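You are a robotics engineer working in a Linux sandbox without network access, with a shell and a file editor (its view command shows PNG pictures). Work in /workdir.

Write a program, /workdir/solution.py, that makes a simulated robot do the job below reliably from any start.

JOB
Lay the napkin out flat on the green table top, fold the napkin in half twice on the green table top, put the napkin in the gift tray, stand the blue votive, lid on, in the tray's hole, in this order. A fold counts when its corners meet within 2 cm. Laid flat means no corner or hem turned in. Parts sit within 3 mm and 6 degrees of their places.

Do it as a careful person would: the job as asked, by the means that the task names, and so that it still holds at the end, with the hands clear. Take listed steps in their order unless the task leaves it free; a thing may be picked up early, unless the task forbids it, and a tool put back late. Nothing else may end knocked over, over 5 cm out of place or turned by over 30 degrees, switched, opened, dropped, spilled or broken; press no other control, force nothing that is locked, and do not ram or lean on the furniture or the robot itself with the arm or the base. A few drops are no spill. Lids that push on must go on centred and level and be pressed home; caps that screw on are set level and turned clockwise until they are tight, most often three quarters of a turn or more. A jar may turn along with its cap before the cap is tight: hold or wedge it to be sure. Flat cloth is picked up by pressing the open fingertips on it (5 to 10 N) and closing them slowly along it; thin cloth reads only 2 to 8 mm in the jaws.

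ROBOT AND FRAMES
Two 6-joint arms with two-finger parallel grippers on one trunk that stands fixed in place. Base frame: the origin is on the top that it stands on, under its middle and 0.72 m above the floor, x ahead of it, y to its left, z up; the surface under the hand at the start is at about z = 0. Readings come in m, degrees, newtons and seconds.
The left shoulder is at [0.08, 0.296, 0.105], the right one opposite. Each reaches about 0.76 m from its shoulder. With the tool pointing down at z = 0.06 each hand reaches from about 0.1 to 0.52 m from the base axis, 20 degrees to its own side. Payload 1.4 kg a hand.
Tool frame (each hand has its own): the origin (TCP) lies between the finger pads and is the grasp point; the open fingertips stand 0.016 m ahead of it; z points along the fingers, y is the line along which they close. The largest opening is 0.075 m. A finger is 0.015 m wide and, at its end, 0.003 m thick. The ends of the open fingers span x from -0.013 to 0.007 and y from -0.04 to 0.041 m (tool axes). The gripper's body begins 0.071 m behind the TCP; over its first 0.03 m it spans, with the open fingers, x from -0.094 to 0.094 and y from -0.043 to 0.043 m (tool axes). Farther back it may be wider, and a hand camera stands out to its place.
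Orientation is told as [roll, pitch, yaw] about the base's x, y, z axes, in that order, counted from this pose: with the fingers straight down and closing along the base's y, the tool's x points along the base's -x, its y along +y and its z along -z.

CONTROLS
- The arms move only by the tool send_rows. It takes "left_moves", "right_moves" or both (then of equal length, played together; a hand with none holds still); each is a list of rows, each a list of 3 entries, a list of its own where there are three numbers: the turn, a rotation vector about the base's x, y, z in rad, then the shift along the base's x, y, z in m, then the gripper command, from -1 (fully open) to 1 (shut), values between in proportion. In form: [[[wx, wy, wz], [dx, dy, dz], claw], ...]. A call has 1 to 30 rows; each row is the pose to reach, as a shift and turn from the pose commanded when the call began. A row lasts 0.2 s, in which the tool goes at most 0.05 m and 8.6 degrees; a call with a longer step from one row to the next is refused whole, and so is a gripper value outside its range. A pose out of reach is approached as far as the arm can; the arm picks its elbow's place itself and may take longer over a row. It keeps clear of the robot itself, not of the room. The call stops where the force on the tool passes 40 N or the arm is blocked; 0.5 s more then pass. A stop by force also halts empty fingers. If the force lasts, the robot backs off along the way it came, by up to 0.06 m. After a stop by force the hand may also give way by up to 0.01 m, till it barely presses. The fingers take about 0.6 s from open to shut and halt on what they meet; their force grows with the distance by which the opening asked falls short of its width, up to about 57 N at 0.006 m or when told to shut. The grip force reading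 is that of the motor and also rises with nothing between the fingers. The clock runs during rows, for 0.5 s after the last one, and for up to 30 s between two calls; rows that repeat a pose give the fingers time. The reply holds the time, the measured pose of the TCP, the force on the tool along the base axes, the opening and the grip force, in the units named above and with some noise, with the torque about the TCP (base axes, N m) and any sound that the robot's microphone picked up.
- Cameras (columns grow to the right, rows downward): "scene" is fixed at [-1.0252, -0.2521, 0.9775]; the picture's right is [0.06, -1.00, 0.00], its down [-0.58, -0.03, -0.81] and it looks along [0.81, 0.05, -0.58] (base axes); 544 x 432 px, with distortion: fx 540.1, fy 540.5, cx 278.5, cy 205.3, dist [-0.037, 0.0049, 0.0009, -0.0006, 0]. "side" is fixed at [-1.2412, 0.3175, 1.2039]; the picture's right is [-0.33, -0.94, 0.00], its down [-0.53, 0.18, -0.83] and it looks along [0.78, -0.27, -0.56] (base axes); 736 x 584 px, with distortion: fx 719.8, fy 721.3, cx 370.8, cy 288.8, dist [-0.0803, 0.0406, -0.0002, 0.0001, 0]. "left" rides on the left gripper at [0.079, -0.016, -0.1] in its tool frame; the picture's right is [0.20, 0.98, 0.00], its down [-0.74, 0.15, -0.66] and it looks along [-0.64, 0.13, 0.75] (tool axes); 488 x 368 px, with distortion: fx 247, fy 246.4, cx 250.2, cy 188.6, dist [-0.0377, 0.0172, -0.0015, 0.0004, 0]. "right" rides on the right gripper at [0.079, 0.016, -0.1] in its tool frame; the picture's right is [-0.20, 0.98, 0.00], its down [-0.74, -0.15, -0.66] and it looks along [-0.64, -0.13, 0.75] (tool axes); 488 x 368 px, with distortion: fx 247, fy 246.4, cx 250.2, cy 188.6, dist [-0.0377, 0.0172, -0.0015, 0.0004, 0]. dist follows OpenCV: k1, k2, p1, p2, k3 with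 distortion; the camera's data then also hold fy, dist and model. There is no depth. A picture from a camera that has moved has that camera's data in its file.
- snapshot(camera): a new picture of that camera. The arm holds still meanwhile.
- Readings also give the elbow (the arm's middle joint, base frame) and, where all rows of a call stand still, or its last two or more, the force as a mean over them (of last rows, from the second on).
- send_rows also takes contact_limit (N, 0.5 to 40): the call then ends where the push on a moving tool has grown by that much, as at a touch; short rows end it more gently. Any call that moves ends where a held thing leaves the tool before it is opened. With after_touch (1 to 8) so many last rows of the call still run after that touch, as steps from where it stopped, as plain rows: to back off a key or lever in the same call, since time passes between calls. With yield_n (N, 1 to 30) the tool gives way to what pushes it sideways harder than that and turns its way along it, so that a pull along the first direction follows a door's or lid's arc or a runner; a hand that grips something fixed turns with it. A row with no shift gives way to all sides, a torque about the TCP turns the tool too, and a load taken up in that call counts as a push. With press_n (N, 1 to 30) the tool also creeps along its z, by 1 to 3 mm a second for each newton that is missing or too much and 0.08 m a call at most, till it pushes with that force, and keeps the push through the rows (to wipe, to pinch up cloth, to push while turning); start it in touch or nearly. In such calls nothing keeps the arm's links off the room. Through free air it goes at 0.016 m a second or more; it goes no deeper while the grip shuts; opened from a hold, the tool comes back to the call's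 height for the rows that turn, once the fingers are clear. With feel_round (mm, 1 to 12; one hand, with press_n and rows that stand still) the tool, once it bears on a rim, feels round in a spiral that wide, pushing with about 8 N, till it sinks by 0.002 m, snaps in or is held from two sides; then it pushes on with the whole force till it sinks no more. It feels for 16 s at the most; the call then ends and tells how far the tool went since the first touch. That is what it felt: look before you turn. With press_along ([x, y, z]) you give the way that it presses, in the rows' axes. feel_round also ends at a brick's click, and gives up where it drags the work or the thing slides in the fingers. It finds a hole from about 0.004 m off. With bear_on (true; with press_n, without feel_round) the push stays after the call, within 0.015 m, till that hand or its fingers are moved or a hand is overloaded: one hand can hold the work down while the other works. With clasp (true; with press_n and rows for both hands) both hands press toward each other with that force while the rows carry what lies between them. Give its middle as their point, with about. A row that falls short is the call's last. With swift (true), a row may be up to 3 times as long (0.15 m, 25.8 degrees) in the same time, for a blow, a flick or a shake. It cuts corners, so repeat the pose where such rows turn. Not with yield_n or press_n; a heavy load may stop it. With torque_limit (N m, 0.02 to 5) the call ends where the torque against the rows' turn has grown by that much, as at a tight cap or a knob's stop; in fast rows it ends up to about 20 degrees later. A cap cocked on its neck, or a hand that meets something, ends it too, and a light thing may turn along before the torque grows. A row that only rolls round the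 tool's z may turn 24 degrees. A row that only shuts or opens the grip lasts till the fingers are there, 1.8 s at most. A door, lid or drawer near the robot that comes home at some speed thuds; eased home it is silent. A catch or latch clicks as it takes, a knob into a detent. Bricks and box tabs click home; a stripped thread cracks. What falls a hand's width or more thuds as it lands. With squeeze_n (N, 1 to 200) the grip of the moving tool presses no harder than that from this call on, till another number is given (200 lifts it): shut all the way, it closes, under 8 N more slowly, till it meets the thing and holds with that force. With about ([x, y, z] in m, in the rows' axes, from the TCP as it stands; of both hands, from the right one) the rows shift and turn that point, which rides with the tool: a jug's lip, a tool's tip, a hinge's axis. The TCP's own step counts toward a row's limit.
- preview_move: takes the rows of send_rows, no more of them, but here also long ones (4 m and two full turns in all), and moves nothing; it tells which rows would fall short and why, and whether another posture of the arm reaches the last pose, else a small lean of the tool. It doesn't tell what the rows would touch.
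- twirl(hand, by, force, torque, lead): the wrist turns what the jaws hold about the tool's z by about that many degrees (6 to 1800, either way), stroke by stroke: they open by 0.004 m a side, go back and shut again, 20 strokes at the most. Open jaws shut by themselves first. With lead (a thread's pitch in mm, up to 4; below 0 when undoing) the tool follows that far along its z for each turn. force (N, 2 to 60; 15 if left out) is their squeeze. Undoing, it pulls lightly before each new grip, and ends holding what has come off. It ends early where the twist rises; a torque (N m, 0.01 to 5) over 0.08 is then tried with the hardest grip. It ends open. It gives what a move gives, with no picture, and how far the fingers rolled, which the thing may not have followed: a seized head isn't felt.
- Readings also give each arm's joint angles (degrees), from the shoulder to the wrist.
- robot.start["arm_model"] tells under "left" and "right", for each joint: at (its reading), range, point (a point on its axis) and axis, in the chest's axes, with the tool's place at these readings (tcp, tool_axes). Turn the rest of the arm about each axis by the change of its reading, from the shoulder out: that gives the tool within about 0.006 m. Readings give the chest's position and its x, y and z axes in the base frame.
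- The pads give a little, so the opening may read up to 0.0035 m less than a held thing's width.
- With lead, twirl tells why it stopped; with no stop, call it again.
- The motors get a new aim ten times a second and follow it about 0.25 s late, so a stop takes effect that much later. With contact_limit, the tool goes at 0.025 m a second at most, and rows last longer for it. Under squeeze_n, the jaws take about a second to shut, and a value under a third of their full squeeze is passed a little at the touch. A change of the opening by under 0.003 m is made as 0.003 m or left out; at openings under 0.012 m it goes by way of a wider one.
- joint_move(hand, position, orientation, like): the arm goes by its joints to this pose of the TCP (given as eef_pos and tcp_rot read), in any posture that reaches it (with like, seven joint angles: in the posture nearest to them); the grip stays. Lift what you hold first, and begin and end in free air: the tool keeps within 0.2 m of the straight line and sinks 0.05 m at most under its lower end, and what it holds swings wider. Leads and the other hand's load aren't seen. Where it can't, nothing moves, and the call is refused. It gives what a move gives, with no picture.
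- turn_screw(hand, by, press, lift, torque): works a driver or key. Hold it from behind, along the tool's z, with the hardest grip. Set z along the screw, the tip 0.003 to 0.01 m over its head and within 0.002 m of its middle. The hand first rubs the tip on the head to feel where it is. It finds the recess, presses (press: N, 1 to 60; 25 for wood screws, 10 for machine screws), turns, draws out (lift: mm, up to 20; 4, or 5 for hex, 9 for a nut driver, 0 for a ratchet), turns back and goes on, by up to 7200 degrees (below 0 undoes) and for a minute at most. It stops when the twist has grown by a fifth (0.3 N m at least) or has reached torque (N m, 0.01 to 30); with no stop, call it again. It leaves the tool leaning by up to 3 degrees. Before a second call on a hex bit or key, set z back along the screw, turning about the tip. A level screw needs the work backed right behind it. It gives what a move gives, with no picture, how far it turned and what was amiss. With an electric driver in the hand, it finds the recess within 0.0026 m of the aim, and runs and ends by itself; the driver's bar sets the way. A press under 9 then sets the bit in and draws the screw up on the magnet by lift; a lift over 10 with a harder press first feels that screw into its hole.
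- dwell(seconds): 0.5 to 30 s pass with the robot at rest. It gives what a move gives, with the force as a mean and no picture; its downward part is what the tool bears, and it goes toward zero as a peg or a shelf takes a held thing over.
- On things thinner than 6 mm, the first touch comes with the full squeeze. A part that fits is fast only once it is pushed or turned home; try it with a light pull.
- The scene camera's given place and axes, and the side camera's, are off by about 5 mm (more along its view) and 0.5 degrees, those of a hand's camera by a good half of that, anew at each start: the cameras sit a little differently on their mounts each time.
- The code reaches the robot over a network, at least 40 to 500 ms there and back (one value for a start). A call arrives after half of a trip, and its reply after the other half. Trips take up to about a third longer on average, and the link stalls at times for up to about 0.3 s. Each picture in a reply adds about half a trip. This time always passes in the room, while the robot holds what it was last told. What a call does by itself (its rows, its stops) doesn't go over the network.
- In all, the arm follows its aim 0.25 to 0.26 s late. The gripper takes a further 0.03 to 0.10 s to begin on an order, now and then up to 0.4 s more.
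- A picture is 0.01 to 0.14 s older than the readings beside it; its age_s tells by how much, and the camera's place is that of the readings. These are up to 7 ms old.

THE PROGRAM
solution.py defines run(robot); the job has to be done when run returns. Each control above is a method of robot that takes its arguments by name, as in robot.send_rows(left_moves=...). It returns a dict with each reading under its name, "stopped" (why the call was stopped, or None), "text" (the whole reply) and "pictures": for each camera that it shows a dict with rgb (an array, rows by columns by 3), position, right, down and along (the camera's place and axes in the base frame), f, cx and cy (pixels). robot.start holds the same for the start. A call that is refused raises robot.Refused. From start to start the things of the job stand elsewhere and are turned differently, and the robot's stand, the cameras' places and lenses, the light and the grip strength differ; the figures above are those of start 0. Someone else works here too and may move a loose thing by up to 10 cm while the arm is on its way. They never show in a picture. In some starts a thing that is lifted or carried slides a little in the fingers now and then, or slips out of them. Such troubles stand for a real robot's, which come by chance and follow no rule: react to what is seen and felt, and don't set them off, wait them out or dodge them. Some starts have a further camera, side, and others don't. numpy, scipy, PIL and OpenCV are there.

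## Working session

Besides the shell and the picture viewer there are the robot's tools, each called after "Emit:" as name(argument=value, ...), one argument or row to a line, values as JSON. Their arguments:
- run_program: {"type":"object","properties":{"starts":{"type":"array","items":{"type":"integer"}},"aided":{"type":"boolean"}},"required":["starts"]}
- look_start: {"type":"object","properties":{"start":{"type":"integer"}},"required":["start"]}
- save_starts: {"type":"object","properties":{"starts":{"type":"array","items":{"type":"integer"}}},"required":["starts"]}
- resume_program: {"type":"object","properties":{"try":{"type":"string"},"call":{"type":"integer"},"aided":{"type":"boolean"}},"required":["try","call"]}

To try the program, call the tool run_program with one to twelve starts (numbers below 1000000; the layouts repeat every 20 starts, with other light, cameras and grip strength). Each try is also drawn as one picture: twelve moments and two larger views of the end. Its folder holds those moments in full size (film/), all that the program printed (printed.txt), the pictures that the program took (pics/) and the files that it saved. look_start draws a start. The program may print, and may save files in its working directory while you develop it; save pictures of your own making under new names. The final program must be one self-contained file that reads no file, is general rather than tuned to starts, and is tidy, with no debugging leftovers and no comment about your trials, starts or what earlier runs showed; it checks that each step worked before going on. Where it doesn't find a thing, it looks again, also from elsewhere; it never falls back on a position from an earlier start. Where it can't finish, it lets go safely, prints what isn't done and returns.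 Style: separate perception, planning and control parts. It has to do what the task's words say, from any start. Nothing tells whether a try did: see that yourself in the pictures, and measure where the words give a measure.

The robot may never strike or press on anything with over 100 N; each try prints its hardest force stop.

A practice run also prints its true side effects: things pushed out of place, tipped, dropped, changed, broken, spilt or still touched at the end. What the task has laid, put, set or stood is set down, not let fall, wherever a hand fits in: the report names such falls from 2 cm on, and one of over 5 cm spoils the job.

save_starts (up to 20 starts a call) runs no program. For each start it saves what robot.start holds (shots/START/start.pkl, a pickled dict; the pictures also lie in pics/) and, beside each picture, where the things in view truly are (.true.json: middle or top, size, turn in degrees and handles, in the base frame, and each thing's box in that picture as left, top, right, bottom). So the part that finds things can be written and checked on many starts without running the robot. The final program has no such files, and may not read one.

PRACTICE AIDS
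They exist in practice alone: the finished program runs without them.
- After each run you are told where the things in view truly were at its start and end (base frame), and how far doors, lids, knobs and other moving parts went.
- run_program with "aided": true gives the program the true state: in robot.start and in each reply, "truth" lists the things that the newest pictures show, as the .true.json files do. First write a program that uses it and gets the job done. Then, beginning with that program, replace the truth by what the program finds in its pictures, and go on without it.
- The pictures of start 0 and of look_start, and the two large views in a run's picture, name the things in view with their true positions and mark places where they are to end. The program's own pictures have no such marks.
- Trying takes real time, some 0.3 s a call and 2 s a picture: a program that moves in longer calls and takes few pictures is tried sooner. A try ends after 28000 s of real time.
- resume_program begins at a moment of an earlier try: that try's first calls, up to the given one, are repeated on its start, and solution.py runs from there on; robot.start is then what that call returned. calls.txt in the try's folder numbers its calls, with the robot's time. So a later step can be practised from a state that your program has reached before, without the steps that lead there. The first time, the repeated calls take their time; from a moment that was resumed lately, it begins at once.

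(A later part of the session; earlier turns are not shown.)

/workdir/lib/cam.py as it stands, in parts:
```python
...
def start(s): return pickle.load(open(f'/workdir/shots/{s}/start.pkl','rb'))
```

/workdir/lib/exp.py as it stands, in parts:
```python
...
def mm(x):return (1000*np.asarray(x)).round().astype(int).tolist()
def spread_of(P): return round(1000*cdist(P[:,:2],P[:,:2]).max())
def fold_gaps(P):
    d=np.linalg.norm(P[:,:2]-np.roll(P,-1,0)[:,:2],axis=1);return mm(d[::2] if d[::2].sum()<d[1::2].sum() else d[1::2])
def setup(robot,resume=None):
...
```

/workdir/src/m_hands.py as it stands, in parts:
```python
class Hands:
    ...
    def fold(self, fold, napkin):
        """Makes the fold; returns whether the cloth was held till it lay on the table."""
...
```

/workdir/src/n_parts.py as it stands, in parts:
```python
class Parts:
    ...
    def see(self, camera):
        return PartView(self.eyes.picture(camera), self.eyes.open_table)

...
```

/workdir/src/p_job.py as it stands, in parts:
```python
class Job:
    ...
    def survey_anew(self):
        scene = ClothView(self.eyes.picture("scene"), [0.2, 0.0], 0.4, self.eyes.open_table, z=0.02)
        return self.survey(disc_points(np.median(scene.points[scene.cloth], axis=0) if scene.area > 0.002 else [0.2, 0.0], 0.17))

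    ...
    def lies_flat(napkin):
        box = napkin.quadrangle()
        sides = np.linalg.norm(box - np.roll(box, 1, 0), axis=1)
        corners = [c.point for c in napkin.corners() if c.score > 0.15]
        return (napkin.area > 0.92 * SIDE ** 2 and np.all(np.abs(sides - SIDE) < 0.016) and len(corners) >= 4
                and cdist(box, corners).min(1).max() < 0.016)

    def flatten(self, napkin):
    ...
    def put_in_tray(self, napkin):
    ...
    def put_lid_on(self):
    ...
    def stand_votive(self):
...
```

```bash
cd /workdir; cat src/a_head.py src/c_motion.py src/j_grip.py
```

```text
import itertools

import cv2
import numpy as np
from scipy import ndimage
from scipy.spatial.distance import cdist
from scipy.spatial.transform import Rotation

HANDS = ("left", "right")
OTHER = {"left": "right", "right": "left"}
SIGN = {"left": 1, "right": -1}
JOINTS = [0, 1, 3, 4, 5, 6]        # the readings list one more joint, which is fixed
TOOL_DOWN = np.diag([-1.0, 1.0, -1.0])
UP = np.array([0.0, 0.0, 1.0])
TIP = np.array([-0.002, 0.0, 0.016])   # middle of the fingertips, tool frame
FINGER_WIDTH = 0.015
FULL_OPENING = 0.075


class Unfinished(Exception):
    """A step of the job could not be done."""


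def turn(vector):
    return Rotation.from_rotvec(vector).as_matrix()


def turn_vector(matrix):
    return Rotation.from_matrix(matrix).as_rotvec()


def unit(v):
    v = np.asarray(v, float)
    return v / (np.linalg.norm(v) + 1e-12)


def heading(angle):
    return np.array([np.cos(angle), np.sin(angle)])


def bearing(v):
    return float(np.arctan2(v[1], v[0]))


def left_of(v):
    return np.array([-v[1], v[0]])


def crossing(a, along_a, b, along_b):
    return a + along_a * np.linalg.solve(np.c_[along_a, along_b], b - a)[0]


def wrap(angle, period=2 * np.pi):
    return (angle + period / 2) % period - period / 2


def at_height(xy, z):
    return np.array([xy[0], xy[1], z], float)


def tool_axes(yaw, lean=(0.0, 0.0)):
    """Fingers down, turned by yaw, then leant so that they point toward `lean` (its length in rad)."""
    return turn([lean[1], -lean[0], 0.0]) @ turn(UP * yaw) @ TOOL_DOWN


def yaw_of(axes):
    """The yaw of the tool once its lean is taken out."""
    tilt = unit(np.cross(-UP, axes[:, 2])) * np.arccos(np.clip(-axes[2, 2], -1, 1))
    return bearing(-(turn(-tilt) @ axes)[:, 0])


def claw_for(opening):
    return float(np.clip(1.0 - 2.0 * opening / FULL_OPENING, -1.0, 1.0))


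def tip_over(xy, z, axes):
    """Where the middle of the fingertips is when their lowest part is above `xy` at height z."""
    return at_height(xy, z) + axes[:, 0] * np.clip(axes[2, 0] / 0.2, -1, 1) * FINGER_WIDTH / 2


class Pose:
    """Where a thing's underside is and how the thing is turned; `fit` is the share of its outline that was seen there."""

    def __init__(self, place, axes=np.eye(3), fit=0.0):
        self.place, self.axes, self.fit = np.array(place, float), axes, fit

    def at(self, points):
        return self.place + np.asarray(points) @ self.axes.T

    def within(self, frame):
        return Pose(frame.axes.T @ (self.place - frame.place), frame.axes.T @ self.axes, self.fit)

    def carried_by(self, frame):
        return Pose(frame.at(self.place), frame.axes @ self.axes, self.fit)

    @property
    def tilt(self):
        return float(np.arccos(np.clip(self.axes[2, 2], -1, 1)))
class Move:
    """A goal for one hand: fingertip place, tool axes and opening; what is left out stays."""

    def __init__(self, point=None, axes=None, opening=None):
        self.point = None if point is None else np.asarray(point, float)
        self.axes, self.opening = axes, opening


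class Motion:
    """Turns goals into rows, sends them and keeps track of what is commanded."""

    ROW_SHIFT, ROW_TURN, CALL_ROWS = 0.046, np.radians(8.2), 30

    def __init__(self, robot, model):
        self.robot = robot
        self.reply = robot.start
        chest = np.array(robot.start["chest position"])
        self.arms = {h: Arm(model[h], chest) for h in HANDS}
        self.commanded = {h: self.read_joints(h) for h in HANDS}
        self.opening = {h: FULL_OPENING for h in HANDS}

    def reading(self, hand, name):
        return np.array(self.reply[f"{hand}_{name}"], float)

    def read_joints(self, hand):
        """The joint readings, refined by the TCP's reading, which has the finer steps."""
        chain = self.arms[hand].chain
        q = np.radians(self.reading(hand, "joint angles")[JOINTS])
        position, _, points, spins, _ = chain.state(q)
        J = np.cross(spins, position - points).T
        return q + J.T @ np.linalg.solve(J @ J.T + 0.005 * np.eye(3), self.reading(hand, "eef_pos") - position)

    def joints(self, hand):
        return self.read_joints(hand) + self.arms[hand].offset

    def aimed_joints(self, hand):
        return self.commanded[hand] + self.arms[hand].offset

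    def tip(self, hand):
        return self.arms[hand].tip(self.joints(hand))

    def aim(self, hand):
        return self.arms[hand].tip(self.aimed_joints(hand))

    def balls(self, hand):
        return self.arms[hand].balls(self.aimed_joints(hand))

    def plan(self, goals, speed=0.18, least_rows=1, start=None):
        """Rows (true joint angles, opening) for each hand along straight legs through its goals,
        and the worst miss on the way."""
        goals = {h: g if isinstance(g, list) else [g] for h, g in goals.items()}
        latest = {h: self.aimed_joints(h) for h in HANDS} | (start or {})
        paths = {h: [(latest[h], self.opening[h])] for h in goals}
        wanted = {h: self.arms[h].tip(latest[h]) for h in goals}
        worst = 0.0
        for leg in range(max(len(g) for g in goals.values())):
            legs, count = {}, least_rows
            for hand, moves in goals.items():
                move = moves[leg] if leg < len(moves) else Move()
                point, axes = wanted[hand]
                end = (point if move.point is None else move.point, axes if move.axes is None else move.axes)
                axes_at, angle = self._swing(self.arms[hand], point, axes, *end)
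                opening = paths[hand][-1][1]
                legs[hand] = (point, end[0], axes_at, opening, opening if move.opening is None else move.opening)
                count = max(count, np.linalg.norm(end[0] - point) / (0.2 * speed), 1.05 * angle / self.ROW_TURN)
                wanted[hand] = end
            count = int(np.ceil(count - 1e-6))
            for share in np.arange(1, count + 1) / count:
                row = {}
                for hand, (a, b, axes_at, open_a, open_b) in legs.items():
                    neighbour = self.arms[OTHER[hand]].balls(latest[OTHER[hand]])
                    latest[hand], miss = self.arms[hand].follow(a + (b - a) * share, axes_at(share), latest[hand], neighbour)
                    row[hand] = (latest[hand], open_a + (open_b - open_a) * share)
                    worst = max(worst, miss)
                self._append(paths, row)
        return {h: p[1:] for h, p in paths.items()}, worst

    @staticmethod
    def _swing(arm, start, start_axes, end, end_axes):
        """The tool's axes along a leg, turning the way that the wrist's roll allows, and the angle."""
        def split(point, axes):
            tilt = unit(np.cross(-UP, axes[:, 2])) * np.arccos(np.clip(-axes[2, 2], -1, 1))
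            facing = arm.facing(point)
            return tilt, facing + wrap(yaw_of(axes) - facing)
        (tilt_a, yaw_a), (tilt_b, yaw_b) = split(start, start_axes), split(end, end_axes)

        def axes_at(share):
            return turn(tilt_a + (tilt_b - tilt_a) * share) @ tool_axes(yaw_a + (yaw_b - yaw_a) * share)
        return axes_at, float(np.hypot(np.linalg.norm(tilt_b - tilt_a), yaw_b - yaw_a))

    def _append(self, paths, row):
        """Adds a row, in as many parts as the limits on one step ask for."""
        for parts in range(1, 200):
            shares = np.linspace(0, 1, parts + 1)
            steps = {h: np.array([paths[h][-1][0] + (q - paths[h][-1][0]) * s for s in shares]) for h, (q, _) in row.items()}
            poses = [self.arms[h].read_pose(steps[h]) for h in row]
            if all(np.linalg.norm(np.diff(p, axis=0), axis=1).max() <= self.ROW_SHIFT
                   and np.linalg.norm(turn_vector(r[1:] @ np.swapaxes(r[:-1], 1, 2)), axis=1).max() <= self.ROW_TURN
                   for p, r in poses):
                break
        for hand, (_, opening) in row.items():
            before = paths[hand][-1][1]
            paths[hand] += list(zip(steps[hand][1:], before + (opening - before) * shares[1:]))

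    def play(self, paths, rest=0, **options):
        """Sends the rows; returns why they were stopped, or None."""
        paths = {h: p + [p[-1]] * rest for h, p in paths.items()}
        for first in range(0, len(next(iter(paths.values()))), self.CALL_ROWS):
            rows, part = {}, {h: p[first:first + self.CALL_ROWS] for h, p in paths.items()}
            for hand, path in part.items():
                arm = self.arms[hand]
                p0, r0 = arm.chain.pose(self.commanded[hand])
                poses = [(*arm.read_pose(q), opening) for q, opening in path]
                rows[f"{hand}_moves"] = [[turn_vector(r @ r0.T).tolist(), (p - p0).tolist(), claw_for(opening)]
                                         for p, r, opening in poses]
            self.reply = self.robot.send_rows(**rows, **options)
            stopped = self.reply["stopped"]
            for hand, path in part.items():
                self.commanded[hand] = path[-1][0] - self.arms[hand].offset
                self.opening[hand] = path[-1][1]
                if "press_n" not in options and not stopped and self._astray(hand):
                    stopped = "fell short"
            if stopped or "press_n" in options:
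                self.commanded.update({h: self.read_joints(h) for h in part})
            if stopped:
                return stopped
        return None

    def _astray(self, hand):
        (point, axes), (aim, aim_axes) = self.tip(hand), self.aim(hand)
        return np.linalg.norm(point - aim) > 0.018 or np.linalg.norm(turn_vector(axes @ aim_axes.T)) > 0.1

    def go(self, goals, speed=0.18, least_rows=1, **options):
        """Moves the fingertips along straight legs."""
        paths, miss = self.plan(goals, speed, least_rows)
        return "out of reach" if miss > 0.015 else self.play(paths, **options)

    def travel(self, postures, opening=None, floor=0.085):
        """Moves hands through free air to postures, rising first if they are low; both at once where that is safe."""
        low = {h: Move(at_height(self.aim(h)[0], floor + 0.01)) for h in postures if self.aim(h)[0][2] < floor}
        rises = self.plan(low, speed=0.22)[0] if low else {}
        latest = {h: rises[h][-1][0] if h in rises else self.aimed_joints(h) for h in HANDS}
        for order in (list(postures), list(postures)[::-1]):
            paths = self._in_turn(order, dict(latest), postures, opening, floor)
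            if paths:
                break
        else:
            return "no way"
        if len(paths) == 2:
            (first, lead), (second, follow) = paths.items()
            for delay in range(0, len(lead) + 2, 2):
                paths = self._padded({first: lead, second: follow[:1] * delay + follow})
                q, others = (np.array([row[0] for row in paths[h]]) for h in (first, second))
                if self.arms[first].room_beside(q, self.arms[second].balls(others))[1:-1].min(initial=1.0) > 0.012:
                    break
        count = len(next(iter(rises.values()), []))
        return self.play({h: rises.get(h, path[:1] * count) + path[1:] for h, path in paths.items()}, rest=1)

    def _in_turn(self, order, latest, postures, opening, floor):
        """The rows by which the hands reach their postures one after the other; None if there is no way."""
        paths = {h: [(latest[h], self.opening[h])] for h in order}
        for hand in order:
            neighbour = self.arms[OTHER[hand]].balls(latest[OTHER[hand]])
            route = self.arms[hand].route(latest[hand], postures[hand], neighbour, floor)
            if route is None:
                return None
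            for via in route:
                self._append(paths, {hand: (via, self.opening[hand] if opening is None else opening)})
            latest[hand] = postures[hand]
        return paths

    @staticmethod
    def _padded(paths):
        count = max(len(path) for path in paths.values())
        return {h: path + path[-1:] * (count - len(path)) for h, path in paths.items()}
YAWS = np.radians(np.arange(0, 360, 15))


class Pinch:
    """How a hand pinches up cloth: it comes down at `place` and shifts by `gather` while it shuts.
    `corner` is the corner of the cloth that it is aimed at, if any."""

    def __init__(self, place, axes, opening, gather=(0.0, 0.0), corner=None):
        self.place, self.axes, self.opening = np.array(place[:2]), axes, opening
        self.gather, self.corner = np.array(gather), corner


class Hold:
    """A place to pinch the cloth: the point where two edges meet, and the direction half way between them.
    The cloth will be pulled taut from there along `line`; `care` tells how much it matters to close along that."""

    OPENING = 0.036

    def __init__(self, point, inward, line, care=0.0, margin=0.014, corner=None):
        self.point, self.inward, self.line = np.array(point[:2]), inward, line
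        self.care, self.margin, self.corner = care, margin, corner
        self.normals = np.array([heading(inward - np.pi / 4), heading(inward + np.pi / 4)])

    @classmethod
    def at_corner(cls, corner, side):
        return cls(corner.point, bearing(corner.inward), bearing(corner.sides[side]), 2.5, 0.009, corner)

    def moved(self, point, angle):
        return Hold(point, self.inward + angle, self.line + angle, 0.0, self.margin)

    def gather(self, yaw):
        """How the hand moves while it shuts, so that neither finger pulls at the rest of the cloth."""
        closing = np.stack([-np.sin(yaw), np.cos(yaw)], -1)
        return self.OPENING / 2 * np.abs(closing @ self.normals.T) @ self.normals

    def open_place(self, yaw):
        return self.point + self.margin * self.normals.sum(0) + self.gather(yaw)

    def pinch(self, axes):
        yaw = yaw_of(axes)
        return Pinch(self.open_place(yaw), axes, self.OPENING, self.gather(yaw), self.corner)


class Grips:
    """The postures in which a hand has both fingertips on the table at a hold, cheapest first."""

    LEANS = np.radians([0, 8, -8, 16, -16, 24, -24, 31, -31, 38, -38, 45, -45])

    def __init__(self, arm, hold):
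        self.yaws = YAWS + hold.line
        index, leans = (x.ravel() for x in np.meshgrid(np.arange(len(YAWS)), self.LEANS))
        axes = turn(self.yaws[index, None] * UP) @ TOOL_DOWN @ turn(leans[:, None] * [0.0, 1.0, 0.0])
        q, reached = arm.reach(np.c_[hold.open_place(self.yaws[index]), np.full(len(index), 0.004)], axes)
        clearance = arm.clearance(q, None)
        costs = (leans / np.radians(28)) ** 2 + hold.care * np.cos(YAWS[index]) ** 2
        costs += 0.3 * (q[:, 5] / np.radians(100)) ** 4 + 40 * np.maximum(0.01 - clearance, 0)
        order = [i for i in np.argsort(costs) if reached[i] and clearance[i] > 0.001]
        self.q, self.axes, self.index, self.costs = q[order], axes[order], index[order], costs[order]


def paired_grips(arms, grips):
    """For each two yaws (left, right): the least cost of grips that leave room between the arms, and these grips."""
    left, right, count = grips["left"], grips["right"], len(YAWS)
    costs, choice = np.full((count, count), np.inf), np.zeros((count, count, 2), int)
    if len(left.q) and len(right.q):
        radii, a, b = arms["left"].chain.ball_radius, arms["left"].balls(left.q), arms["right"].balls(right.q)
        apart = cdist(a.reshape(-1, 3), b.reshape(-1, 3)).reshape(len(a), len(radii), len(b), len(radii))
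        room = (apart - radii[:, None, None] - radii).min((1, 3)) - Arm.NEIGHBOUR_MARGIN - 0.02
        total = np.where(room > 0, left.costs[:, None] + right.costs + 15 * np.maximum(0.02 - room, 0), np.inf)
        i, j = np.unravel_index(np.argsort(-total, axis=None), total.shape)
        costs[left.index[i], right.index[j]], choice[left.index[i], right.index[j]] = total[i, j], np.c_[i, j]
    return costs, choice


class Carry:
    """Pinches that take the cloth at `holds` and lay it down at `goals`, each hand turning with it.
    `cost` is infinite if there are none."""

    TWIST_COST = 0.4        # for a hand that turns one step more or less than the cloth

    def __init__(self, arms, holds, goals):
        self.turns = {h: goals[h].line - holds[h].line for h in HANDS}
        take, lay = ({h: Grips(arms[h], places[h]) for h in HANDS} for places in (holds, goals))
        (take_costs, take_choice), (lay_costs, lay_choice) = paired_grips(arms, take), paired_grips(arms, lay)
        for axis, hand in enumerate(HANDS):
            start, end = arms[hand].facing(holds[hand].point), arms[hand].facing(goals[hand].point)
            wound_up = np.abs(wrap(take[hand].yaws - start) + self.turns[hand] + start - end) > np.radians(170)
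            np.moveaxis(take_costs, axis, 0)[wound_up] = np.inf
        twists = list(itertools.product((0, -1, 1, -2, 2), repeat=2))
        totals = np.array([take_costs + np.roll(lay_costs, np.negative(t), (0, 1)) + self.TWIST_COST * np.dot(t, t)
                           for t in twists])
        twist, *first = np.unravel_index(np.argmin(totals), totals.shape)
        self.cost = float(totals.min())
        if np.isfinite(self.cost):
            last = (np.array(first) + twists[twist]) % len(YAWS)
            self.take = {h: holds[h].pinch(take[h].axes[i]) for h, i in zip(HANDS, take_choice[tuple(first)])}
            self.lay = {h: goals[h].pinch(lay[h].axes[i]) for h, i in zip(HANDS, lay_choice[tuple(last)])}
```

```bash
cd /workdir; cat src/k_flatplan.py src/k_foldplan.py src/h_eyes.py; cat lib/last.py lib/sv.py; sed -n 1,40p lib/x.py
```

```text
class Lay:
    """A way to lay the cloth down: the held edge passes through `point`, with that share of it on the first hold's
    side, and the rest trails from it in the direction `trail`."""

    def __init__(self, point, share, trail, worth=1.0):
        self.point, self.share, self.trail, self.worth = np.array(point), share, np.radians(trail), worth
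        self.line = self.trail - np.pi / 2
        self.hands = HANDS if abs(trail) < 90 else HANDS[::-1]

    def places(self, width):
        return [self.point + (s - self.share) * width * heading(self.line) for s in (0, 1)]


SQUARE_LAY = Lay([0.064, 0.0], 0.5, 0)       # between the mast and the sill
FAR_LAY = Lay([0.35, 0.0], 0.5, 180)
SLANT_LAYS = [[Lay([0.115, -0.085 * sense], side, 55 * sense), Lay([0.09, -0.02 * sense], side, 38 * sense, 0.9),
               Lay([0.075, 0.07 * sense], side, 15 * sense, 0.75), Lay(FAR_LAY.point, 0.5, 180, 0.55)]
              for side, sense in ((0, 1), (1, -1))]       # these leave the edge at the held corner within easy reach


class Spread:
    """Two holds on one edge, the cloth lying to the left of the way from the first to the second. They are
    surely `width` apart on the cloth, and at most `widest`. `promise` tells how much spreading them will do."""

    def __init__(self, holds, width, widest, promise, lays):
        self.holds, self.width, self.widest, self.promise, self.lays = holds, width, widest, promise, lays
        self.carry = self.lay = None

    def plan(self, arms):
        """Chooses how to lay the cloth down and how to hold it; returns the worth of that."""
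        line, best = bearing(self.holds[1].point - self.holds[0].point), 0.0
        for lay in self.lays:
            swing = wrap(lay.line - line)
            if abs(swing) < np.radians(115) and lay.worth > best:
                goals = [hold.moved(place, swing + wrap(line + back - hold.line))
                         for hold, place, back in zip(self.holds, lay.places(self.widest), (0.0, np.pi))]
                carry = Carry(arms, dict(zip(lay.hands, self.holds)), dict(zip(lay.hands, goals)))
                worth = lay.worth / (1 + 0.04 * carry.cost)
                if worth > best:
                    best, self.carry, self.lay = worth, carry, lay
        return self.promise * best

    def region(self):
        """Points all over where the cloth will lie."""
        first, second = self.lay.places(self.widest + 0.04)
        return np.array([at_height(first + (second - first) * a + heading(self.lay.trail) * SIDE * b, 0.0)
                         for a in np.linspace(0, 1, 5) for b in np.linspace(0, 1, 5) if a in (0, 1) or b in (0, 0.5, 1)])


def corner_spreads(napkin, corners):
    """Spreads by two corners that may be neighbours: they lay the napkin out."""
    for a, b in itertools.permutations(corners, 2):
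        apart, line = np.linalg.norm(b.point - a.point), bearing(b.point - a.point)
        holds = Hold.at_corner(a, 0), Hold.at_corner(b, 1)
        askew = max(abs(wrap(holds[0].line - line)), abs(wrap(holds[1].line - line - np.pi)))
        if not 0.2 < apart < SIDE + 0.015 or askew > np.radians(60):
            continue
        edge = napkin.edge_from(a, 0)
        off = np.linalg.norm(edge - b.point, axis=1)
        whole = len(edge) > 0 and off.min() < 0.01 and np.argmin(off) * TopView.CELL > SIDE - 0.02
        stripes_agree = (a.hemmed_side, b.hemmed_side) == ((0, 1) if a.hem == b.hem else (1, 0))
        if whole or stripes_agree:
            promise = (a.score * b.score) ** 0.3 * (1.6 if whole else 0.9) * (1.0 if stripes_agree else 0.55)
            width = SIDE if whole and stripes_agree else min(apart, SIDE)
            yield Spread(holds, width, SIDE, promise / (1 + 0.3 * askew), [SQUARE_LAY])


def edge_spreads(napkin, corners):
    """Spreads by a corner and a place farther along one of its edges: they bare the edge on its other side."""
    for corner, side in itertools.product(corners, (0, 1)):
        edge, sense = napkin.edge_from(corner, side), 1 - 2 * side
        distance = np.linalg.norm(edge - corner.point, axis=1)
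        for width in (0.17, 0.2, 0.23, 0.26):
            i = np.argmax(distance > width) if len(edge) else 0
            if not 20 < i < len(edge) - 5:
                break
            line, tangent = bearing(edge[i] - corner.point), bearing(edge[i + 5] - edge[i - 20])
            bend = sense * wrap(line - bearing(corner.sides[side]))
            if np.radians(-15) < bend < np.radians(36):
                holds = Hold.at_corner(corner, side), Hold(edge[i], tangent + sense * 0.75 * np.pi, line + np.pi)
                promise = corner.score ** 0.6 * (1.0 - 0.6 * width) * (1 - (bend / np.radians(48)) ** 2)
                yield Spread(holds[::sense], width, width, promise, SLANT_LAYS[side])


def outermost(napkin, direction, line):
    """A hold at the end of the cloth that lies farthest in that direction."""
    points = napkin.points[:, :2]
    point = points[np.argmax(points @ heading(direction))]
    return Hold(point, bearing(points[np.linalg.norm(points - point, axis=1) < 0.06].mean(0) - point), line)


def blind_spreads(napkin):
    """Spreads by the two ends of a heap: a corner then hangs lowest, and comes to lie open toward the robot."""
    for line in np.radians([90, 70, 110, 50, 130, 30, 150]):
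        holds = outermost(napkin, line + np.pi, line), outermost(napkin, line, line + np.pi)
        apart = np.linalg.norm(holds[1].point - holds[0].point)
        if apart > 0.17:
            yield Spread(holds, min(apart, SIDE), SIDE + 0.03, 0.25 + 0.3 * min(apart, SIDE), [FAR_LAY])


def best_spread(napkin, arms, missed):
    """The most promising spread that the arms can make, or None. Pinches near the `missed` points have failed."""
    heaped = napkin.area < 0.31 * SIDE ** 2
    corners = [c for c in napkin.corners() if c.score > (0.9 if heaped else 0.2)][:6]
    spreads = [*corner_spreads(napkin, corners), *edge_spreads(napkin, corners), *blind_spreads(napkin)]
    for spread in spreads:
        spread.promise *= 0.6 ** sum(np.linalg.norm(hold.point - point) < 0.02 for hold in spread.holds for point in missed)
    best, best_worth = None, 0.1
    for spread in sorted(spreads, key=lambda s: -s.promise):
        if spread.promise > best_worth:
            worth = spread.plan(arms)
            if worth > best_worth:
                best, best_worth = spread, worth
    return best


def best_streak(napkin, arms, missed):
    """The hand and the pinch for picking the cloth up by one end, or None."""
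    options = []
    for direction, (hand, arm) in itertools.product(YAWS[::3], arms.items()):
        hold = outermost(napkin, direction, direction)
        grips = Grips(arm, hold)
        if len(grips.q):
            stale = sum(np.linalg.norm(hold.point - point) < 0.02 for point in missed)
            outlying = np.linalg.norm(hold.point - napkin.points[:, :2].mean(0))
            options.append((0.2 * grips.costs[0] + stale - 5 * outlying, hand, hold.pinch(grips.axes[0])))
    return min(options, key=lambda option: option[0])[1:] if options else None
class Abreast:
    """Both hands on a line through `centre`, the left one ahead in the direction `line`, each closing across it.
    They lean `apart` (left, right), and `tilt` (left, right) makes the fingers point to the right of the line."""

    def __init__(self, centre, line, z, apart=0.0, tilt=0.0):
        self.centre, self.line, self.z = np.array(centre), line, z
        self.apart, self.tilt = (dict(zip(HANDS, np.radians(np.broadcast_to(x, 2)))) for x in (apart, tilt))

    def axes(self, hand):
        yaw = self.line - np.pi if hand == "left" else self.line
        return turn(at_height(heading(self.line), 0.0) * -self.tilt[hand]) @ tool_axes(yaw) @ turn([0.0, -self.apart[hand], 0.0])

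    def move(self, hand, gap):
        return Move(at_height(self.centre + SIGN[hand] * gap / 2 * heading(self.line), self.z), self.axes(hand))


class Fold:
    """A fold made from the middle: both hands pinch the cloth on the line of the fold and lift it till its two halves
    hang side by side (`lift`), then draw it down onto the table (`lay`). The half that hung farther away ends on top."""

    def __init__(self, places, openings, lean):
        self.centre, self.line = (places["left"] + places["right"]) / 2, bearing(places["left"] - places["right"])
        stand = Abreast(self.centre, self.line, 0.0, lean)
        self.pinches = {h: Pinch(places[h], stand.axes(h), opening) for h, opening in zip(HANDS, openings)}
        self.lift, self.lay, self.trail = [], [], 0.0

    def landing(self, end, trail, heights, apart, tilts):
        """The stages from where the cloth hangs free to where the fold lies at `end`."""
        self.trail = trail
        return [Abreast(end + run * heading(trail), trail + np.pi / 2, z, lean, tilt)
                for run, z, lean, tilt in zip((0.17, 0.137, 0.022, 0.0), heights, apart, tilts)]


def first_fold(corners):
    """For the flat napkin with these corners. The strip is laid at a slant, which lets both hands get at its middle."""
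    places = {}
    for hand, near, far in (("right", *corners[:2]), ("left", *corners[:1:-1])):
        hidden = SIDE - np.linalg.norm(near - far)       # in ripples, most of them in the near half
        places[hand] = far + unit(near - far) * (SIDE / 2 - 0.003 - 0.25 * hidden)
    across = unit(places["left"] - places["right"])
    fold = Fold({h: places[h] - SIGN[h] * 0.018 * across for h in HANDS}, (0.036, 0.036), 14)
    slant = np.radians(18)
    top, *fold.lay = fold.landing(np.array([0.157, -0.049]), slant, (0.16, 0.125, 0.025, 0.012),
                                  (14, 14, (23, 14), (23, 14)), (37, 34, (18, 29), (14, 29)))
    fold.lift = [Abreast(fold.centre, fold.line, 0.1, 14), Abreast([0.26, 0.0], (fold.line + top.line) / 2, 0.165, 14, 17), top]
    return fold


def second_fold(corners):
    """For the strip with these corners, its open side away from the robot. The bottom half is made the shorter one,
    since the top half has the longer way round the fold."""
    middle, along = corners[1:3].mean(0), unit(corners[2] - corners[1])
    places = {"left": middle + 0.031 * left_of(along) + 0.007 * along, "right": middle + 0.143 * left_of(along) + 0.003 * along}
    fold = Fold(places, (0.05, 0.04), 0)
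    top, *fold.lay = fold.landing(np.array([0.165, 0.0]), 0.0, (0.17, 0.125, 0.027, 0.014), [30] * 4, (31, 29, 26, 26))
    fold.lift = [Abreast(fold.centre - [0.005, 0.0], fold.line + np.radians(10), 0.09, (15, 42), (15, 0)),
                 Abreast([0.23, -0.01], np.radians(55), 0.16, 32, 11), Abreast([0.26, 0.0], np.pi / 2, 0.175, 32, 17), top]
    return fold


class Delivery:
    """The folded napkin's way into the tray. One hand draws it by the side that faces the tray, low enough for the
    rest to trail: first by pressing on it (`slide`), till the wrist can keep its turn all the way, then in a pinch."""

    OPENING, INSET, OFF_MIDDLE = 0.06, 0.014, 0.012

    def __init__(self, arm, corners, tray):
        self.arm = arm
        middles = (corners + np.roll(corners, -1, 0)) / 2
        side = int(np.argmax(middles @ (tray.place[:2] - corners.mean(0))))
        along = unit(corners[(side + 1) % 4] - corners[side])
        ahead, away = -left_of(along), along * np.sign(along[0])
        self.yaw, self.start = bearing(ahead), middles[side] - self.INSET * ahead
        gather = away * self.OPENING / 2
        self.pinch = Pinch(self.start + self.OFF_MIDDLE * away - gather, tool_axes(self.yaw), self.OPENING, gather)
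        self.slide = None
        if abs(wrap(self.yaw - arm.facing(self.pinch.place))) > np.radians(112):
            way = self._way(tray)
            self.slide = Pinch(self.start, tool_axes(self.yaw + np.pi), self.OPENING)
            self.slide_end = Move(at_height(arm.chain.foot + [0.19, 0.0] - 0.025 * way, 0.0), tool_axes(bearing(-way)))

    def _way(self, tray):
        """The direction in which the napkin goes into the tray."""
        return tray.axes[:2, 0] * np.sign(tray.axes[:2, 0] @ heading(self.yaw))

    def _move(self, xy, z, way):
        outreach = np.linalg.norm(xy - self.arm.chain.foot)
        return Move(at_height(xy, z), tool_axes(bearing(way), way * 2.4 * max(outreach - 0.4, 0.0)))

    def _end(self, tray):
        way = self._way(tray)
        return tray.at(BED_MIDDLE)[:2] + 0.071 * way + self.OFF_MIDDLE * left_of(way) * np.sign(left_of(way)[0]), way

    def approach(self, tray):
        """Along the table to just before the tray."""
        end, way = self._end(tray)
        first = self.pinch.place + self.pinch.gather + 0.025 * heading(self.yaw)
        return [self._move(first, 0.03, heading(self.yaw)), self._move(end - 0.36 * way + [0.02, 0.0], 0.05, way)]

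    def entry(self, tray):
        """Over the rim and down into the compartment."""
        end, way = self._end(tray)
        return [self._move(end - run * way, z, way) for run, z in ((0.278, 0.08), (0.118, 0.08), (0.038, 0.045), (0.0, 0.016))]
class Eyes:
    """Takes pictures and hands them on with true camera poses, colours and the robot masked out."""

    def __init__(self, motion, start):
        self.motion = motion
        self.tints = {}
        self.scene = self._prepare("scene", start["pictures"]["scene"])
        extent = table_extent(self.scene, self.scene.colours)
        self.room = Room(extent[1] - 0.02, [arm.chain.foot for arm in motion.arms.values()])
        self.cameras = {}
        for hand, arm in motion.arms.items():
            arm.room = self.room
            self.cameras[hand] = HandCamera(View(start["pictures"][hand]), *arm.chain.pose(motion.read_joints(hand)))
        self.calibration = Calibration(motion.arms, self.cameras, extent)
        for hand in HANDS:
            self._prepare(hand, start["pictures"][hand])

    def _prepare(self, camera, picture):
        view, motion = View(picture), self.motion
        if camera in HANDS:
            opening = float(motion.reading(camera, "opening"))
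            view.free = self.cameras[camera].free_pixels(opening)
        view.colours = Colours(view, self.tints.get(camera, self.tints.get("scene")))
        self.tints[camera] = view.colours.tint
        if camera in HANDS:
            q = self.calibration.joints_of(camera, motion.read_joints(camera), view)
            self.calibration.add_picture(camera, q, opening, view, view.colours)
            if len(self.calibration.sightings) > 2:
                self.room.table_back = self.calibration.extent[1]
        for hand, arm in motion.arms.items():
            seen = arm.chain.ball_link < (3 if hand == camera else 6)
            view.cover_balls(arm.balls(motion.joints(hand))[seen], arm.chain.ball_radius[seen])
        return view

    def picture(self, camera):
        return self._prepare(camera, self.motion.robot.snapshot(camera=camera)["pictures"][camera])

    def look(self, targets, **wishes):
        """Takes each hand to where it sees its targets well, and returns their views."""
        motion = self.motion
        postures = {h: motion.aimed_joints(h) for h in HANDS}
        for hand, points in targets.items():
            neighbour = motion.arms[OTHER[hand]].balls(postures[OTHER[hand]])
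            postures[hand] = best_lookout(motion.arms[hand], self.cameras[hand], points, motion.joints(hand), neighbour, **wishes)
        motion.travel({h: postures[h] for h in targets}, FULL_OPENING)
        return [self.picture(h) for h in targets]

    def open_table(self, points, eye):
        """Which points lie on the table, and are not hidden from `eye` by the mast or the arms' feet."""
        x, y = points[..., 0], points[..., 1]
        x0, x1, y0, y1 = self.calibration.extent
        free = (x > x0 + 0.005) & (x < x1 - 0.005) & (y > y0 + 0.005) & (y < y1 - 0.005)
        for arm in self.motion.arms.values():
            free &= (np.abs(x - arm.chain.foot[0]) > 0.039) | (np.abs(y - arm.chain.foot[1]) > 0.104)
        for z in (0.0, 0.02, 0.04):
            shadow = eye[:2] * z / (z - eye[2])
            free &= np.hypot(x - shadow[0], y - shadow[1]) > (Room.MAST_FOOT_RADIUS + 0.003) * eye[2] / (eye[2] - z)
        return free
"""last.py [n] [cols] : log and pictures of the last n runs"""
import sys,glob,os;sys.path.insert(0,'/workdir/lib')
from cview import *
runs=sorted(os.listdir('/workdir/runs'))[-int(sys.argv[1]) if len(sys.argv)>1 else -1:];ims=[];lab=[]
for r in runs:
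    print('==',r);print(''.join(l[:200].rstrip('\n')+'\n' for l in open(f'/workdir/runs/{r}/log.txt')),end='')
    for i,s in enumerate(load_shots(r)):
        if s['cam'] in HANDS and s['tag'] not in('close','start'):ims.append(cv2.resize(s['pic']['rgb'][:310,20:470],None,fx=.85,fy=.85,interpolation=cv2.INTER_AREA));lab.append(f"{r[:3]} {i} {s['tag']} {s['cam'][0]}")
sheet(ims,'/workdir/view/a.png',int(sys.argv[2]) if len(sys.argv)>2 else 4,lab)
"""sv.py RUNPREFIX starts : sheet of the surveys"""
import sys;sys.path.insert(0,'/workdir/lib')
from cview import *
run=sys.argv[1];ims=[];lab=[];rows=[]
for n in sys.argv[2].split(','):
    S=load_shots(f'{run}_start{n}');tags=[]
    for s in S:
        if s['tag'] not in tags+['start','close','hang']:tags.append(s['tag'])
    row=[]
    for t in tags:
        ss=[s for s in S if s['tag']==t];M=ClothMap([.2,0],.36,FE.open_table)
        for s in ss:M.add(view_of(s))
        cv=max(M.views,key=lambda v:v.area)
        row.append((draw_cloth(cv,M.corners(),truth_of(ss[-1]),sc=.62,box=[.02,.41,-.28,.28]),f'{n} {t}'))
    rows.append(row)
W=max(map(len,rows))
for r in rows:
    r+=[(np.zeros_like(r[0][0]),'')]*(W-len(r));ims+=[a for a,_ in r];lab+=[b for _,b in r]
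sheet(ims,'/workdir/view/a.png',W,lab)
"""helpers for single experiments"""
from exp import *
def nap(e,cam='scene'):
    e.picture(cam);T=e.nap();P=np.array(T['own_corners']);log('TRUTH',e.tag,e.motion.reply['clock'],T['lies_open'],(1000*P).round().astype(int).tolist());return P
def drag(J,strokes,force=3,yaws=None):
    m,H=J.motion,J.hands
    for h,(a,b) in strokes.items():
        p=at_height(a,.05);arm=m.arms[h];ax=arm.easy_axes(p,arm.facing(p) if yaws is None else yaws[h])
        q,_=arm.follow(p+UP*.04,ax,arm.reach(p,ax[None])[0][0],m.balls(OTHER[h]));m.travel({h:q},0.0,floor=.06)
    m.go({h:Move(at_height(a,.014)) for h,(a,b) in strokes.items()},speed=.12)
    H.touch_down({h:a for h,(a,b) in strokes.items()})
    H.press({h:[Move(at_height(b,m.aim(h)[0][2]))] for h,(a,b) in strokes.items()},force)
    for h in strokes:say(m,h,'dragged')
    m.go({h:Move(m.aim(h)[0]+UP*.06) for h in strokes},speed=.12)
def view(J,tag,h,c,r):
    J.eyes.tag=tag;J.eyes.look({h:disc_points(c,r)});T=J.eyes.nap();P=np.array(T['own_corners']);log('TRUTH',tag,J.motion.reply['clock'],T['lies_open'],(1000*P).round().astype(int).tolist());return P
def grip_at(J,h,hold,yaw):
    g=Grips(J.motion.arms[h],hold,np.array([yaw]),None);return g.q[0]
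def corner_hold(P,i,margin=.01):
    inw=unit(unit(P[(i+1)%4]-P[i])+unit(P[(i-1)%4]-P[i]));return Hold(P[i],bearing(inw),0,margin)
def shot(J,tag,*hs):
    J.eyes.tag=tag
    for h in hs:J.eyes.picture(h)
    T=J.eyes.nap();P=np.array(T['own_corners']);log('TRUTH',tag,J.motion.reply['clock'],T['lies_open'],(1000*P).round().astype(int).tolist());J.eyes.tag='close';return P
def post(J,h,p,ax):
    q,ok=J.motion.arms[h].reach(at_height(p,.004),ax[None]);assert ok[0],(h,p);return q[0]
def iron(J,h,corner,inw,yaw,depth=.05,force=3):
    m,H=J.motion,J.hands;a=corner+depth*heading(inw);ax=tool_axes(yaw);q=post(J,h,a,ax)
    above,_=m.arms[h].follow(at_height(a,.08),ax,q,m.balls(OTHER[h]));m.travel({h:above},0.0,floor=.07)
    m.go({h:Move(at_height(a,.012),ax)},speed=.12);H.touch_down({h:a});z=m.aim(h)[0][2]
    H.press({h:[Move(at_height(a-s*.0375*heading(inw),z),opening=.075*s) for s in(.33,.66,1)]},force);say(m,h,'ironed')
    m.go({h:Move(m.aim(h)[0]+UP*.08)},speed=.15)
def mid_pinch(J,pts,axs,opening=.036,force=6):
    m,H=J.motion,J.hands
    for h in pts:
        q=post(J,h,pts[h],axs[h]);above,miss=m.arms[h].follow(at_height(pts[h],.08),axs[h],q,m.balls(OTHER[h]));m.travel({h:above},opening,floor=.07)
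    m.go({h:Move(at_height(pts[h],.014),axs[h]) for h in pts},speed=.12)
    for h in pts:H.touch_down({h:pts[h]})
    H.press({h:[Move(opening=opening/2),Move(opening=0)] for h in pts},force)
    for h in pts:say(m,h,'pinched')
```

```bash
cd /workdir; cat > solution.py <<'E'
import sys; sys.path.insert(0,'/workdir/lib')
from x import *
import traceback
def run(robot):
    J=setup(robot,'013_start4')
    try:
        n=J.survey_anew()
        log('flat?',J.lies_flat(n))
        if robot.start['clock']==0: n=J.flatten(n)
        ok,n=J.fold(first_fold,n);log('fold1',ok,fold_gaps(np.array(J.K['kin']['own_corners'])))
        ok,n=J.fold(second_fold,n);log('fold2',ok,spread_of(np.array(J.K['kin']['own_corners'])))
        log('tray',J.put_in_tray(n),J.clock())
        J.eyes.tag='intray';J.parts.see(Rr);P=np.array(J.K['kin']['own_corners']);log('in tray',mm(P),spread_of(P))
        J.put_lid_on();J.stand_votive();log('done',J.clock())
    except Exception: log(traceback.format_exc())
E
cat src/n_parts.py src/k_partplan.py
```

```text
class Parts:
    """What the hands do with the lid and the votive."""

    SQUEEZE, TOUCH, GUARD = 30, 5, 12
    MOVED = 0.024        # a thing that is farther than this from where it was seen has been moved

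    def __init__(self, motion, eyes):
        self.motion, self.eyes = motion, eyes

    def see(self, camera):
        return PartView(self.eyes.picture(camera), self.eyes.open_table)

    def nearest_hand(self, point):
        return min(HANDS, key=lambda h: np.linalg.norm(point[:2] - self.motion.arms[h].chain.foot))

    def search(self, name, find, radius, last=None):
        """Looks for a thing with a hand: where it was last, where the scene camera sees it, then all over the table.
        Returns its pose and the view."""
        def places():
            if last is not None:
                yield last.place, radius + 0.06
            seen = find(self.see("scene"))
            if seen:
                yield seen.place, radius + 0.03
            x0, x1, y0, y1 = self.eyes.calibration.extent
            for hand, y in itertools.product(HANDS[::-1], (0.3, 0.45, -0.15)):
                foot = self.motion.arms[hand].chain.foot
                if y0 + 0.05 < foot[1] + SIGN[hand] * y < y1:
                    yield np.array([0.7 * x0 + 0.3 * x1, foot[1] + SIGN[hand] * y]), 0.24

        for place, reach in places():
            hand = self.nearest_hand(place)
            view = PartView(self.eyes.look({hand: disc_points(place, reach)}, lowest=0.12)[0], self.eyes.open_table)
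            pose = find(view)
            if pose:
                return pose, view
        raise Unfinished(f"the {name} was not found")

    def shift(self, hand, by, **options):
        return self.motion.go({hand: Move(self.motion.aim(hand)[0] + by)}, **options)

    def holds(self, hand, shape):
        width = FIN_THICKNESS if shape is LID else 2 * VOTIVE_RADIUS
        return self.motion.opening[hand] == 0 and -0.004 < self.motion.reading(hand, "opening") - width < 0.003

    def height(self, hand, held):
        return held.carried_by(Pose(*self.motion.tip(hand))).place[2]

    def let_go(self, hand, shape):
        self.motion.go({hand: Move(opening=FULL_OPENING)}, least_rows=3, rest=1)
        self.shift(hand, UP * (0.045 if shape is LID else 0.07), speed=0.12, rest=1)

    def take(self, hand, shape, pose, q):
        """Grips the lid or the votive in posture q, looking on the way down.
        Returns its pose in the tool's frame, or None if it has not been taken."""
        motion, arm = self.motion, self.motion.arms[hand]
        tip, axes = arm.tip(q)
        opening, rise = (0.04, 0.03) if shape is LID else (FULL_OPENING, 0.052)
        above = arm.follow(tip + UP * max(rise, 0.075), axes, q, motion.balls(OTHER[hand]))[0]
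        if motion.travel({hand: above}, FULL_OPENING, floor=0.088) or motion.go({hand: Move(tip + UP * rise, axes)}, rest=1):
            return None
        touched = False
        for _ in range(5):
            view = self.see(hand)
            pose = view.round_thing_near(shape, pose)
            miss = None if pose is None else grip_tips(shape, pose, axes) - view.view.tool.place
            if miss is None or np.linalg.norm(miss[:2]) > (0.007 if touched else self.MOVED):
                break
            if np.linalg.norm(miss) < 0.0035:
                motion.go({hand: Move(opening=0.0)}, least_rows=3, rest=1, squeeze_n=self.SQUEEZE)
                if not self.holds(hand, shape):
                    break
                held = pose.within(view.view.tool)
                return Pose(held.place * [1, 0, 1], held.axes)
            aim = motion.aim(hand)[0]
            touched = motion.go({hand: [Move(aim + miss * [1, 1, 0], opening=opening), Move(aim + miss)]},
                                speed=0.05, least_rows=2, rest=1, contact_limit=self.GUARD)
        self.let_go(hand, shape)
        return None

    def carry(self, hand, shape, held, place, clear):
        """Brings the held thing above `place`, its underside at the height `clear`. Returns whether it got there."""
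        motion, arm = self.motion, self.motion.arms[hand]
        tip, axes = motion.aim(hand)
        cost, q = part_placing(arm, held, place, wrap(yaw_of(axes) - arm.facing(tip)))
        if not np.isfinite(cost):
            return False
        end, end_axes = arm.tip(q)
        lift = Move(tip + UP * max(clear - (tip + axes @ held.place)[2], 0.0))
        over = Move(end + UP * (clear - place[2]), end_axes)
        if motion.plan({hand: [lift, over]})[1] < 0.004:
            stopped = motion.go({hand: [lift, over]}, speed=0.14, rest=1)
        else:
            above = arm.follow(over.point, end_axes, q, motion.balls(OTHER[hand]))[0]
            stopped = motion.travel({hand: above}, floor=over.point[2] - 0.005)
        return not stopped and self.holds(hand, shape)

    def lower(self, hand, shape, held, target, heights):
        """Lowers the held thing through these heights over its place, which `target` finds in each new picture.
        Returns its pose in the tool's frame and the place, once it is upright and centred at the last height."""
        motion, place = self.motion, None
        for height in heights + heights[-1:] * 3:
            view = self.see(hand)
            tool = view.view.tool
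            thing = view.held(shape, held.carried_by(tool), tool.axes[:, 1])
            if thing is None or not self.holds(hand, shape):
                return held, None
            held = thing.within(tool)
            view.hide(shape, thing)
            place = target(view)
            if place is None:
                return held, None
            miss, level = place + UP * height - thing.place, thing.tilt < np.radians(4)
            if height == heights[-1] and np.linalg.norm(miss * [1, 1, 0.3]) < 0.0018 and level:
                break
            aim, axes = motion.aim(hand)
            axes = axes if level else upright_axes(held, yaw_of(axes))
            by = miss if level else place + UP * height - axes @ held.place - tool.place
            paths, short = motion.plan({hand: [Move(aim + by * [1, 1, 0], axes), Move(aim + by)]}, 0.08)
            askew = turn_vector(motion.arms[hand].tip(paths[hand][-1][0])[1] @ axes.T)
            if np.linalg.norm(miss[:2]) > self.MOVED or short > 0.003 or np.linalg.norm(askew) > 0.04 or motion.play(paths, rest=1):
                return held, None
        return held, place

    def seat(self, hand, held, place, force, home):
        """Sets the held thing down on the place right under it and presses it till it is less than `home` above it,
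        feeling for the way in if it has to. Returns whether it got there."""
        motion = self.motion
        self.shift(hand, -UP * (self.height(hand, held) - place[2] + 0.006), speed=0.025, contact_limit=self.TOUCH)
        for feel in ({}, {"feel_round": 4}):
            motion.play({hand: [(motion.aimed_joints(hand), 0.0)] * 8}, press_n=force, press_along=[0, 0, -1], **feel)
            if self.height(hand, held) - place[2] < home:
                return True
        return False

    def set_back(self, hand, shape, held, place):
        """Stands the held thing on the table at the place where it was taken, and lets go."""
        if self.holds(hand, shape):
            self.carry(hand, shape, held, place, 0.07)
            for _ in range(3):
                height = self.height(hand, held)
                if height > 0.004:
                    self.shift(hand, -UP * (height + 0.003), contact_limit=self.GUARD)
        self.let_go(hand, shape)
def cheapest_posture(arm, tips, axes, costs, rise, neighbour=None):
    """Of these fingertip places and tool axes, the cheapest that the arm reaches with room to spare, also `rise`
    higher: its cost and joint angles. The cost is infinite if there is none."""
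    outward = at_height(heading(arm.facing(tips.mean(0))), 0.0)
    (q, reached), (above, reached_above) = arm.reach(tips, axes), arm.reach(tips + UP * rise + 0.006 * outward, axes)
    room = np.minimum(arm.clearance(q, neighbour), arm.clearance(above, neighbour))
    costs = costs + 0.3 * (q[:, 5] / np.radians(100)) ** 4 + 20 * np.maximum(0.02 - room, 0)
    costs = np.where(reached & reached_above & (room > 0), costs, np.inf)
    return float(costs.min()), q[np.argmin(costs)]


def grip_tips(shape, pose, axes):
    """Where the fingertips go to hold the lid by its fin, or the votive by its sides."""
    height, depth = (FIN_MIDDLE, 0.003) if shape is LID else (0.04, 0.007)
    return pose.place + UP * height + axes[..., 2] * (depth - 0.6 * FINGER_WIDTH * np.abs(axes[..., 2, :1]))


def part_grip(arm, shape, pose, fin_yaw=None):
    """The cost and the joint angles of the best grip on the lid or the votive."""
    yaws = YAWS if fin_yaw is None else YAWS + fin_yaw
    yaw, lean = (x.ravel() for x in np.meshgrid(yaws, np.radians([0, 10, -10, 20, -20, 30, -30, 40, -40])))
    axes = turn(yaw[:, None] * UP) @ TOOL_DOWN @ turn(lean[:, None] * [0.0, 1.0, 0.0])
    askew = 0.0 if fin_yaw is None else np.abs(wrap(yaw - fin_yaw, np.pi))
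    costs = (lean / np.radians(25)) ** 2 + np.where(askew < np.radians(50), (askew / np.radians(20)) ** 2, np.inf)
    return cheapest_posture(arm, grip_tips(shape, pose, axes), axes, costs, 0.035)


def upright_axes(held, yaw):
    """Tool axes of about that yaw with which a thing stands upright that is `held` in the tool's frame."""
    axes = turn(np.asarray(yaw)[..., None] * UP) @ TOOL_DOWN
    own_up = axes @ held.axes[:, 2]
    return turn(np.cross(own_up, UP) * np.arccos(np.clip(own_up[..., 2:], -1, 1))
                / (np.linalg.norm(own_up[..., :2], axis=-1, keepdims=True) + 1e-9)) @ axes


def part_placing(arm, held, place, roll):
    """The cost and the joint angles with which a held thing stands upright at `place`, the wrist's roll near `roll`."""
    axes = upright_axes(held, YAWS)
    costs = 0.1 * np.abs(wrap(YAWS - arm.facing(place) - roll))
    return cheapest_posture(arm, place - axes @ held.place, axes, costs, 0.04)
```

Emit:
resume_program(
  try="021_start4",
  call=120,
  aided=true,
)

```text
start 4: the program ran to its end; ended at 944 s after 212 calls; force stops 0; side effects: none; picture: runs/042_start4/film.png
truly, at the start (base frame, m): napkin middle [0.128, -0.039, 0.018], its own corners [[0.075, 0.053, 0.001], [0.171, 0.023, 0.004], [0.099, -0.104, 0.029], [0.119, 0.004, 0.044]], 22% lying open; green table top top [0.199, -0.32, 0.0], turned 90.0 degrees; gift tray top [0.21, -0.707, 0.005], turned 90.0 degrees; votive candle middle [0.012, -0.444, 0.027], turned 179.0 degrees; votive lid middle [0.015, -0.761, 0.015], turned 158.0 degrees; gift tray middle [0.21, -0.67, 0.014], turned -90.0 degrees; door lever middle [0.472, 0.561, 0.301], turned to -0.0 degrees (shut 0.0, open 40.0)
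truly, at the end (base frame, m): napkin middle [0.21, -0.716, 0.013], its own corners [[0.304, -0.649, 0.009], [0.286, -0.657, 0.006], [0.271, -0.644, 0.008], [0.297, -0.649, 0.014]], 23% lying open; green table top top [0.199, -0.32, 0.0], turned 90.0 degrees; gift tray top [0.21, -0.707, 0.005], turned 90.0 degrees; votive candle middle [0.014, -0.446, 0.027], turned 175.0 degrees; votive lid middle [0.019, -0.766, 0.015], turned 135.0 degrees; gift tray middle [0.21, -0.67, 0.014], turned -90.0 degrees; door lever middle [0.472, 0.561, 0.301], turned to -0.0 degrees (shut 0.0, open 40.0)
truly, parts that move: door lever turns from 0 (shut) to 40 (open) degrees: -0 at the start, -0 to -0 on the way, -0 at the end
```

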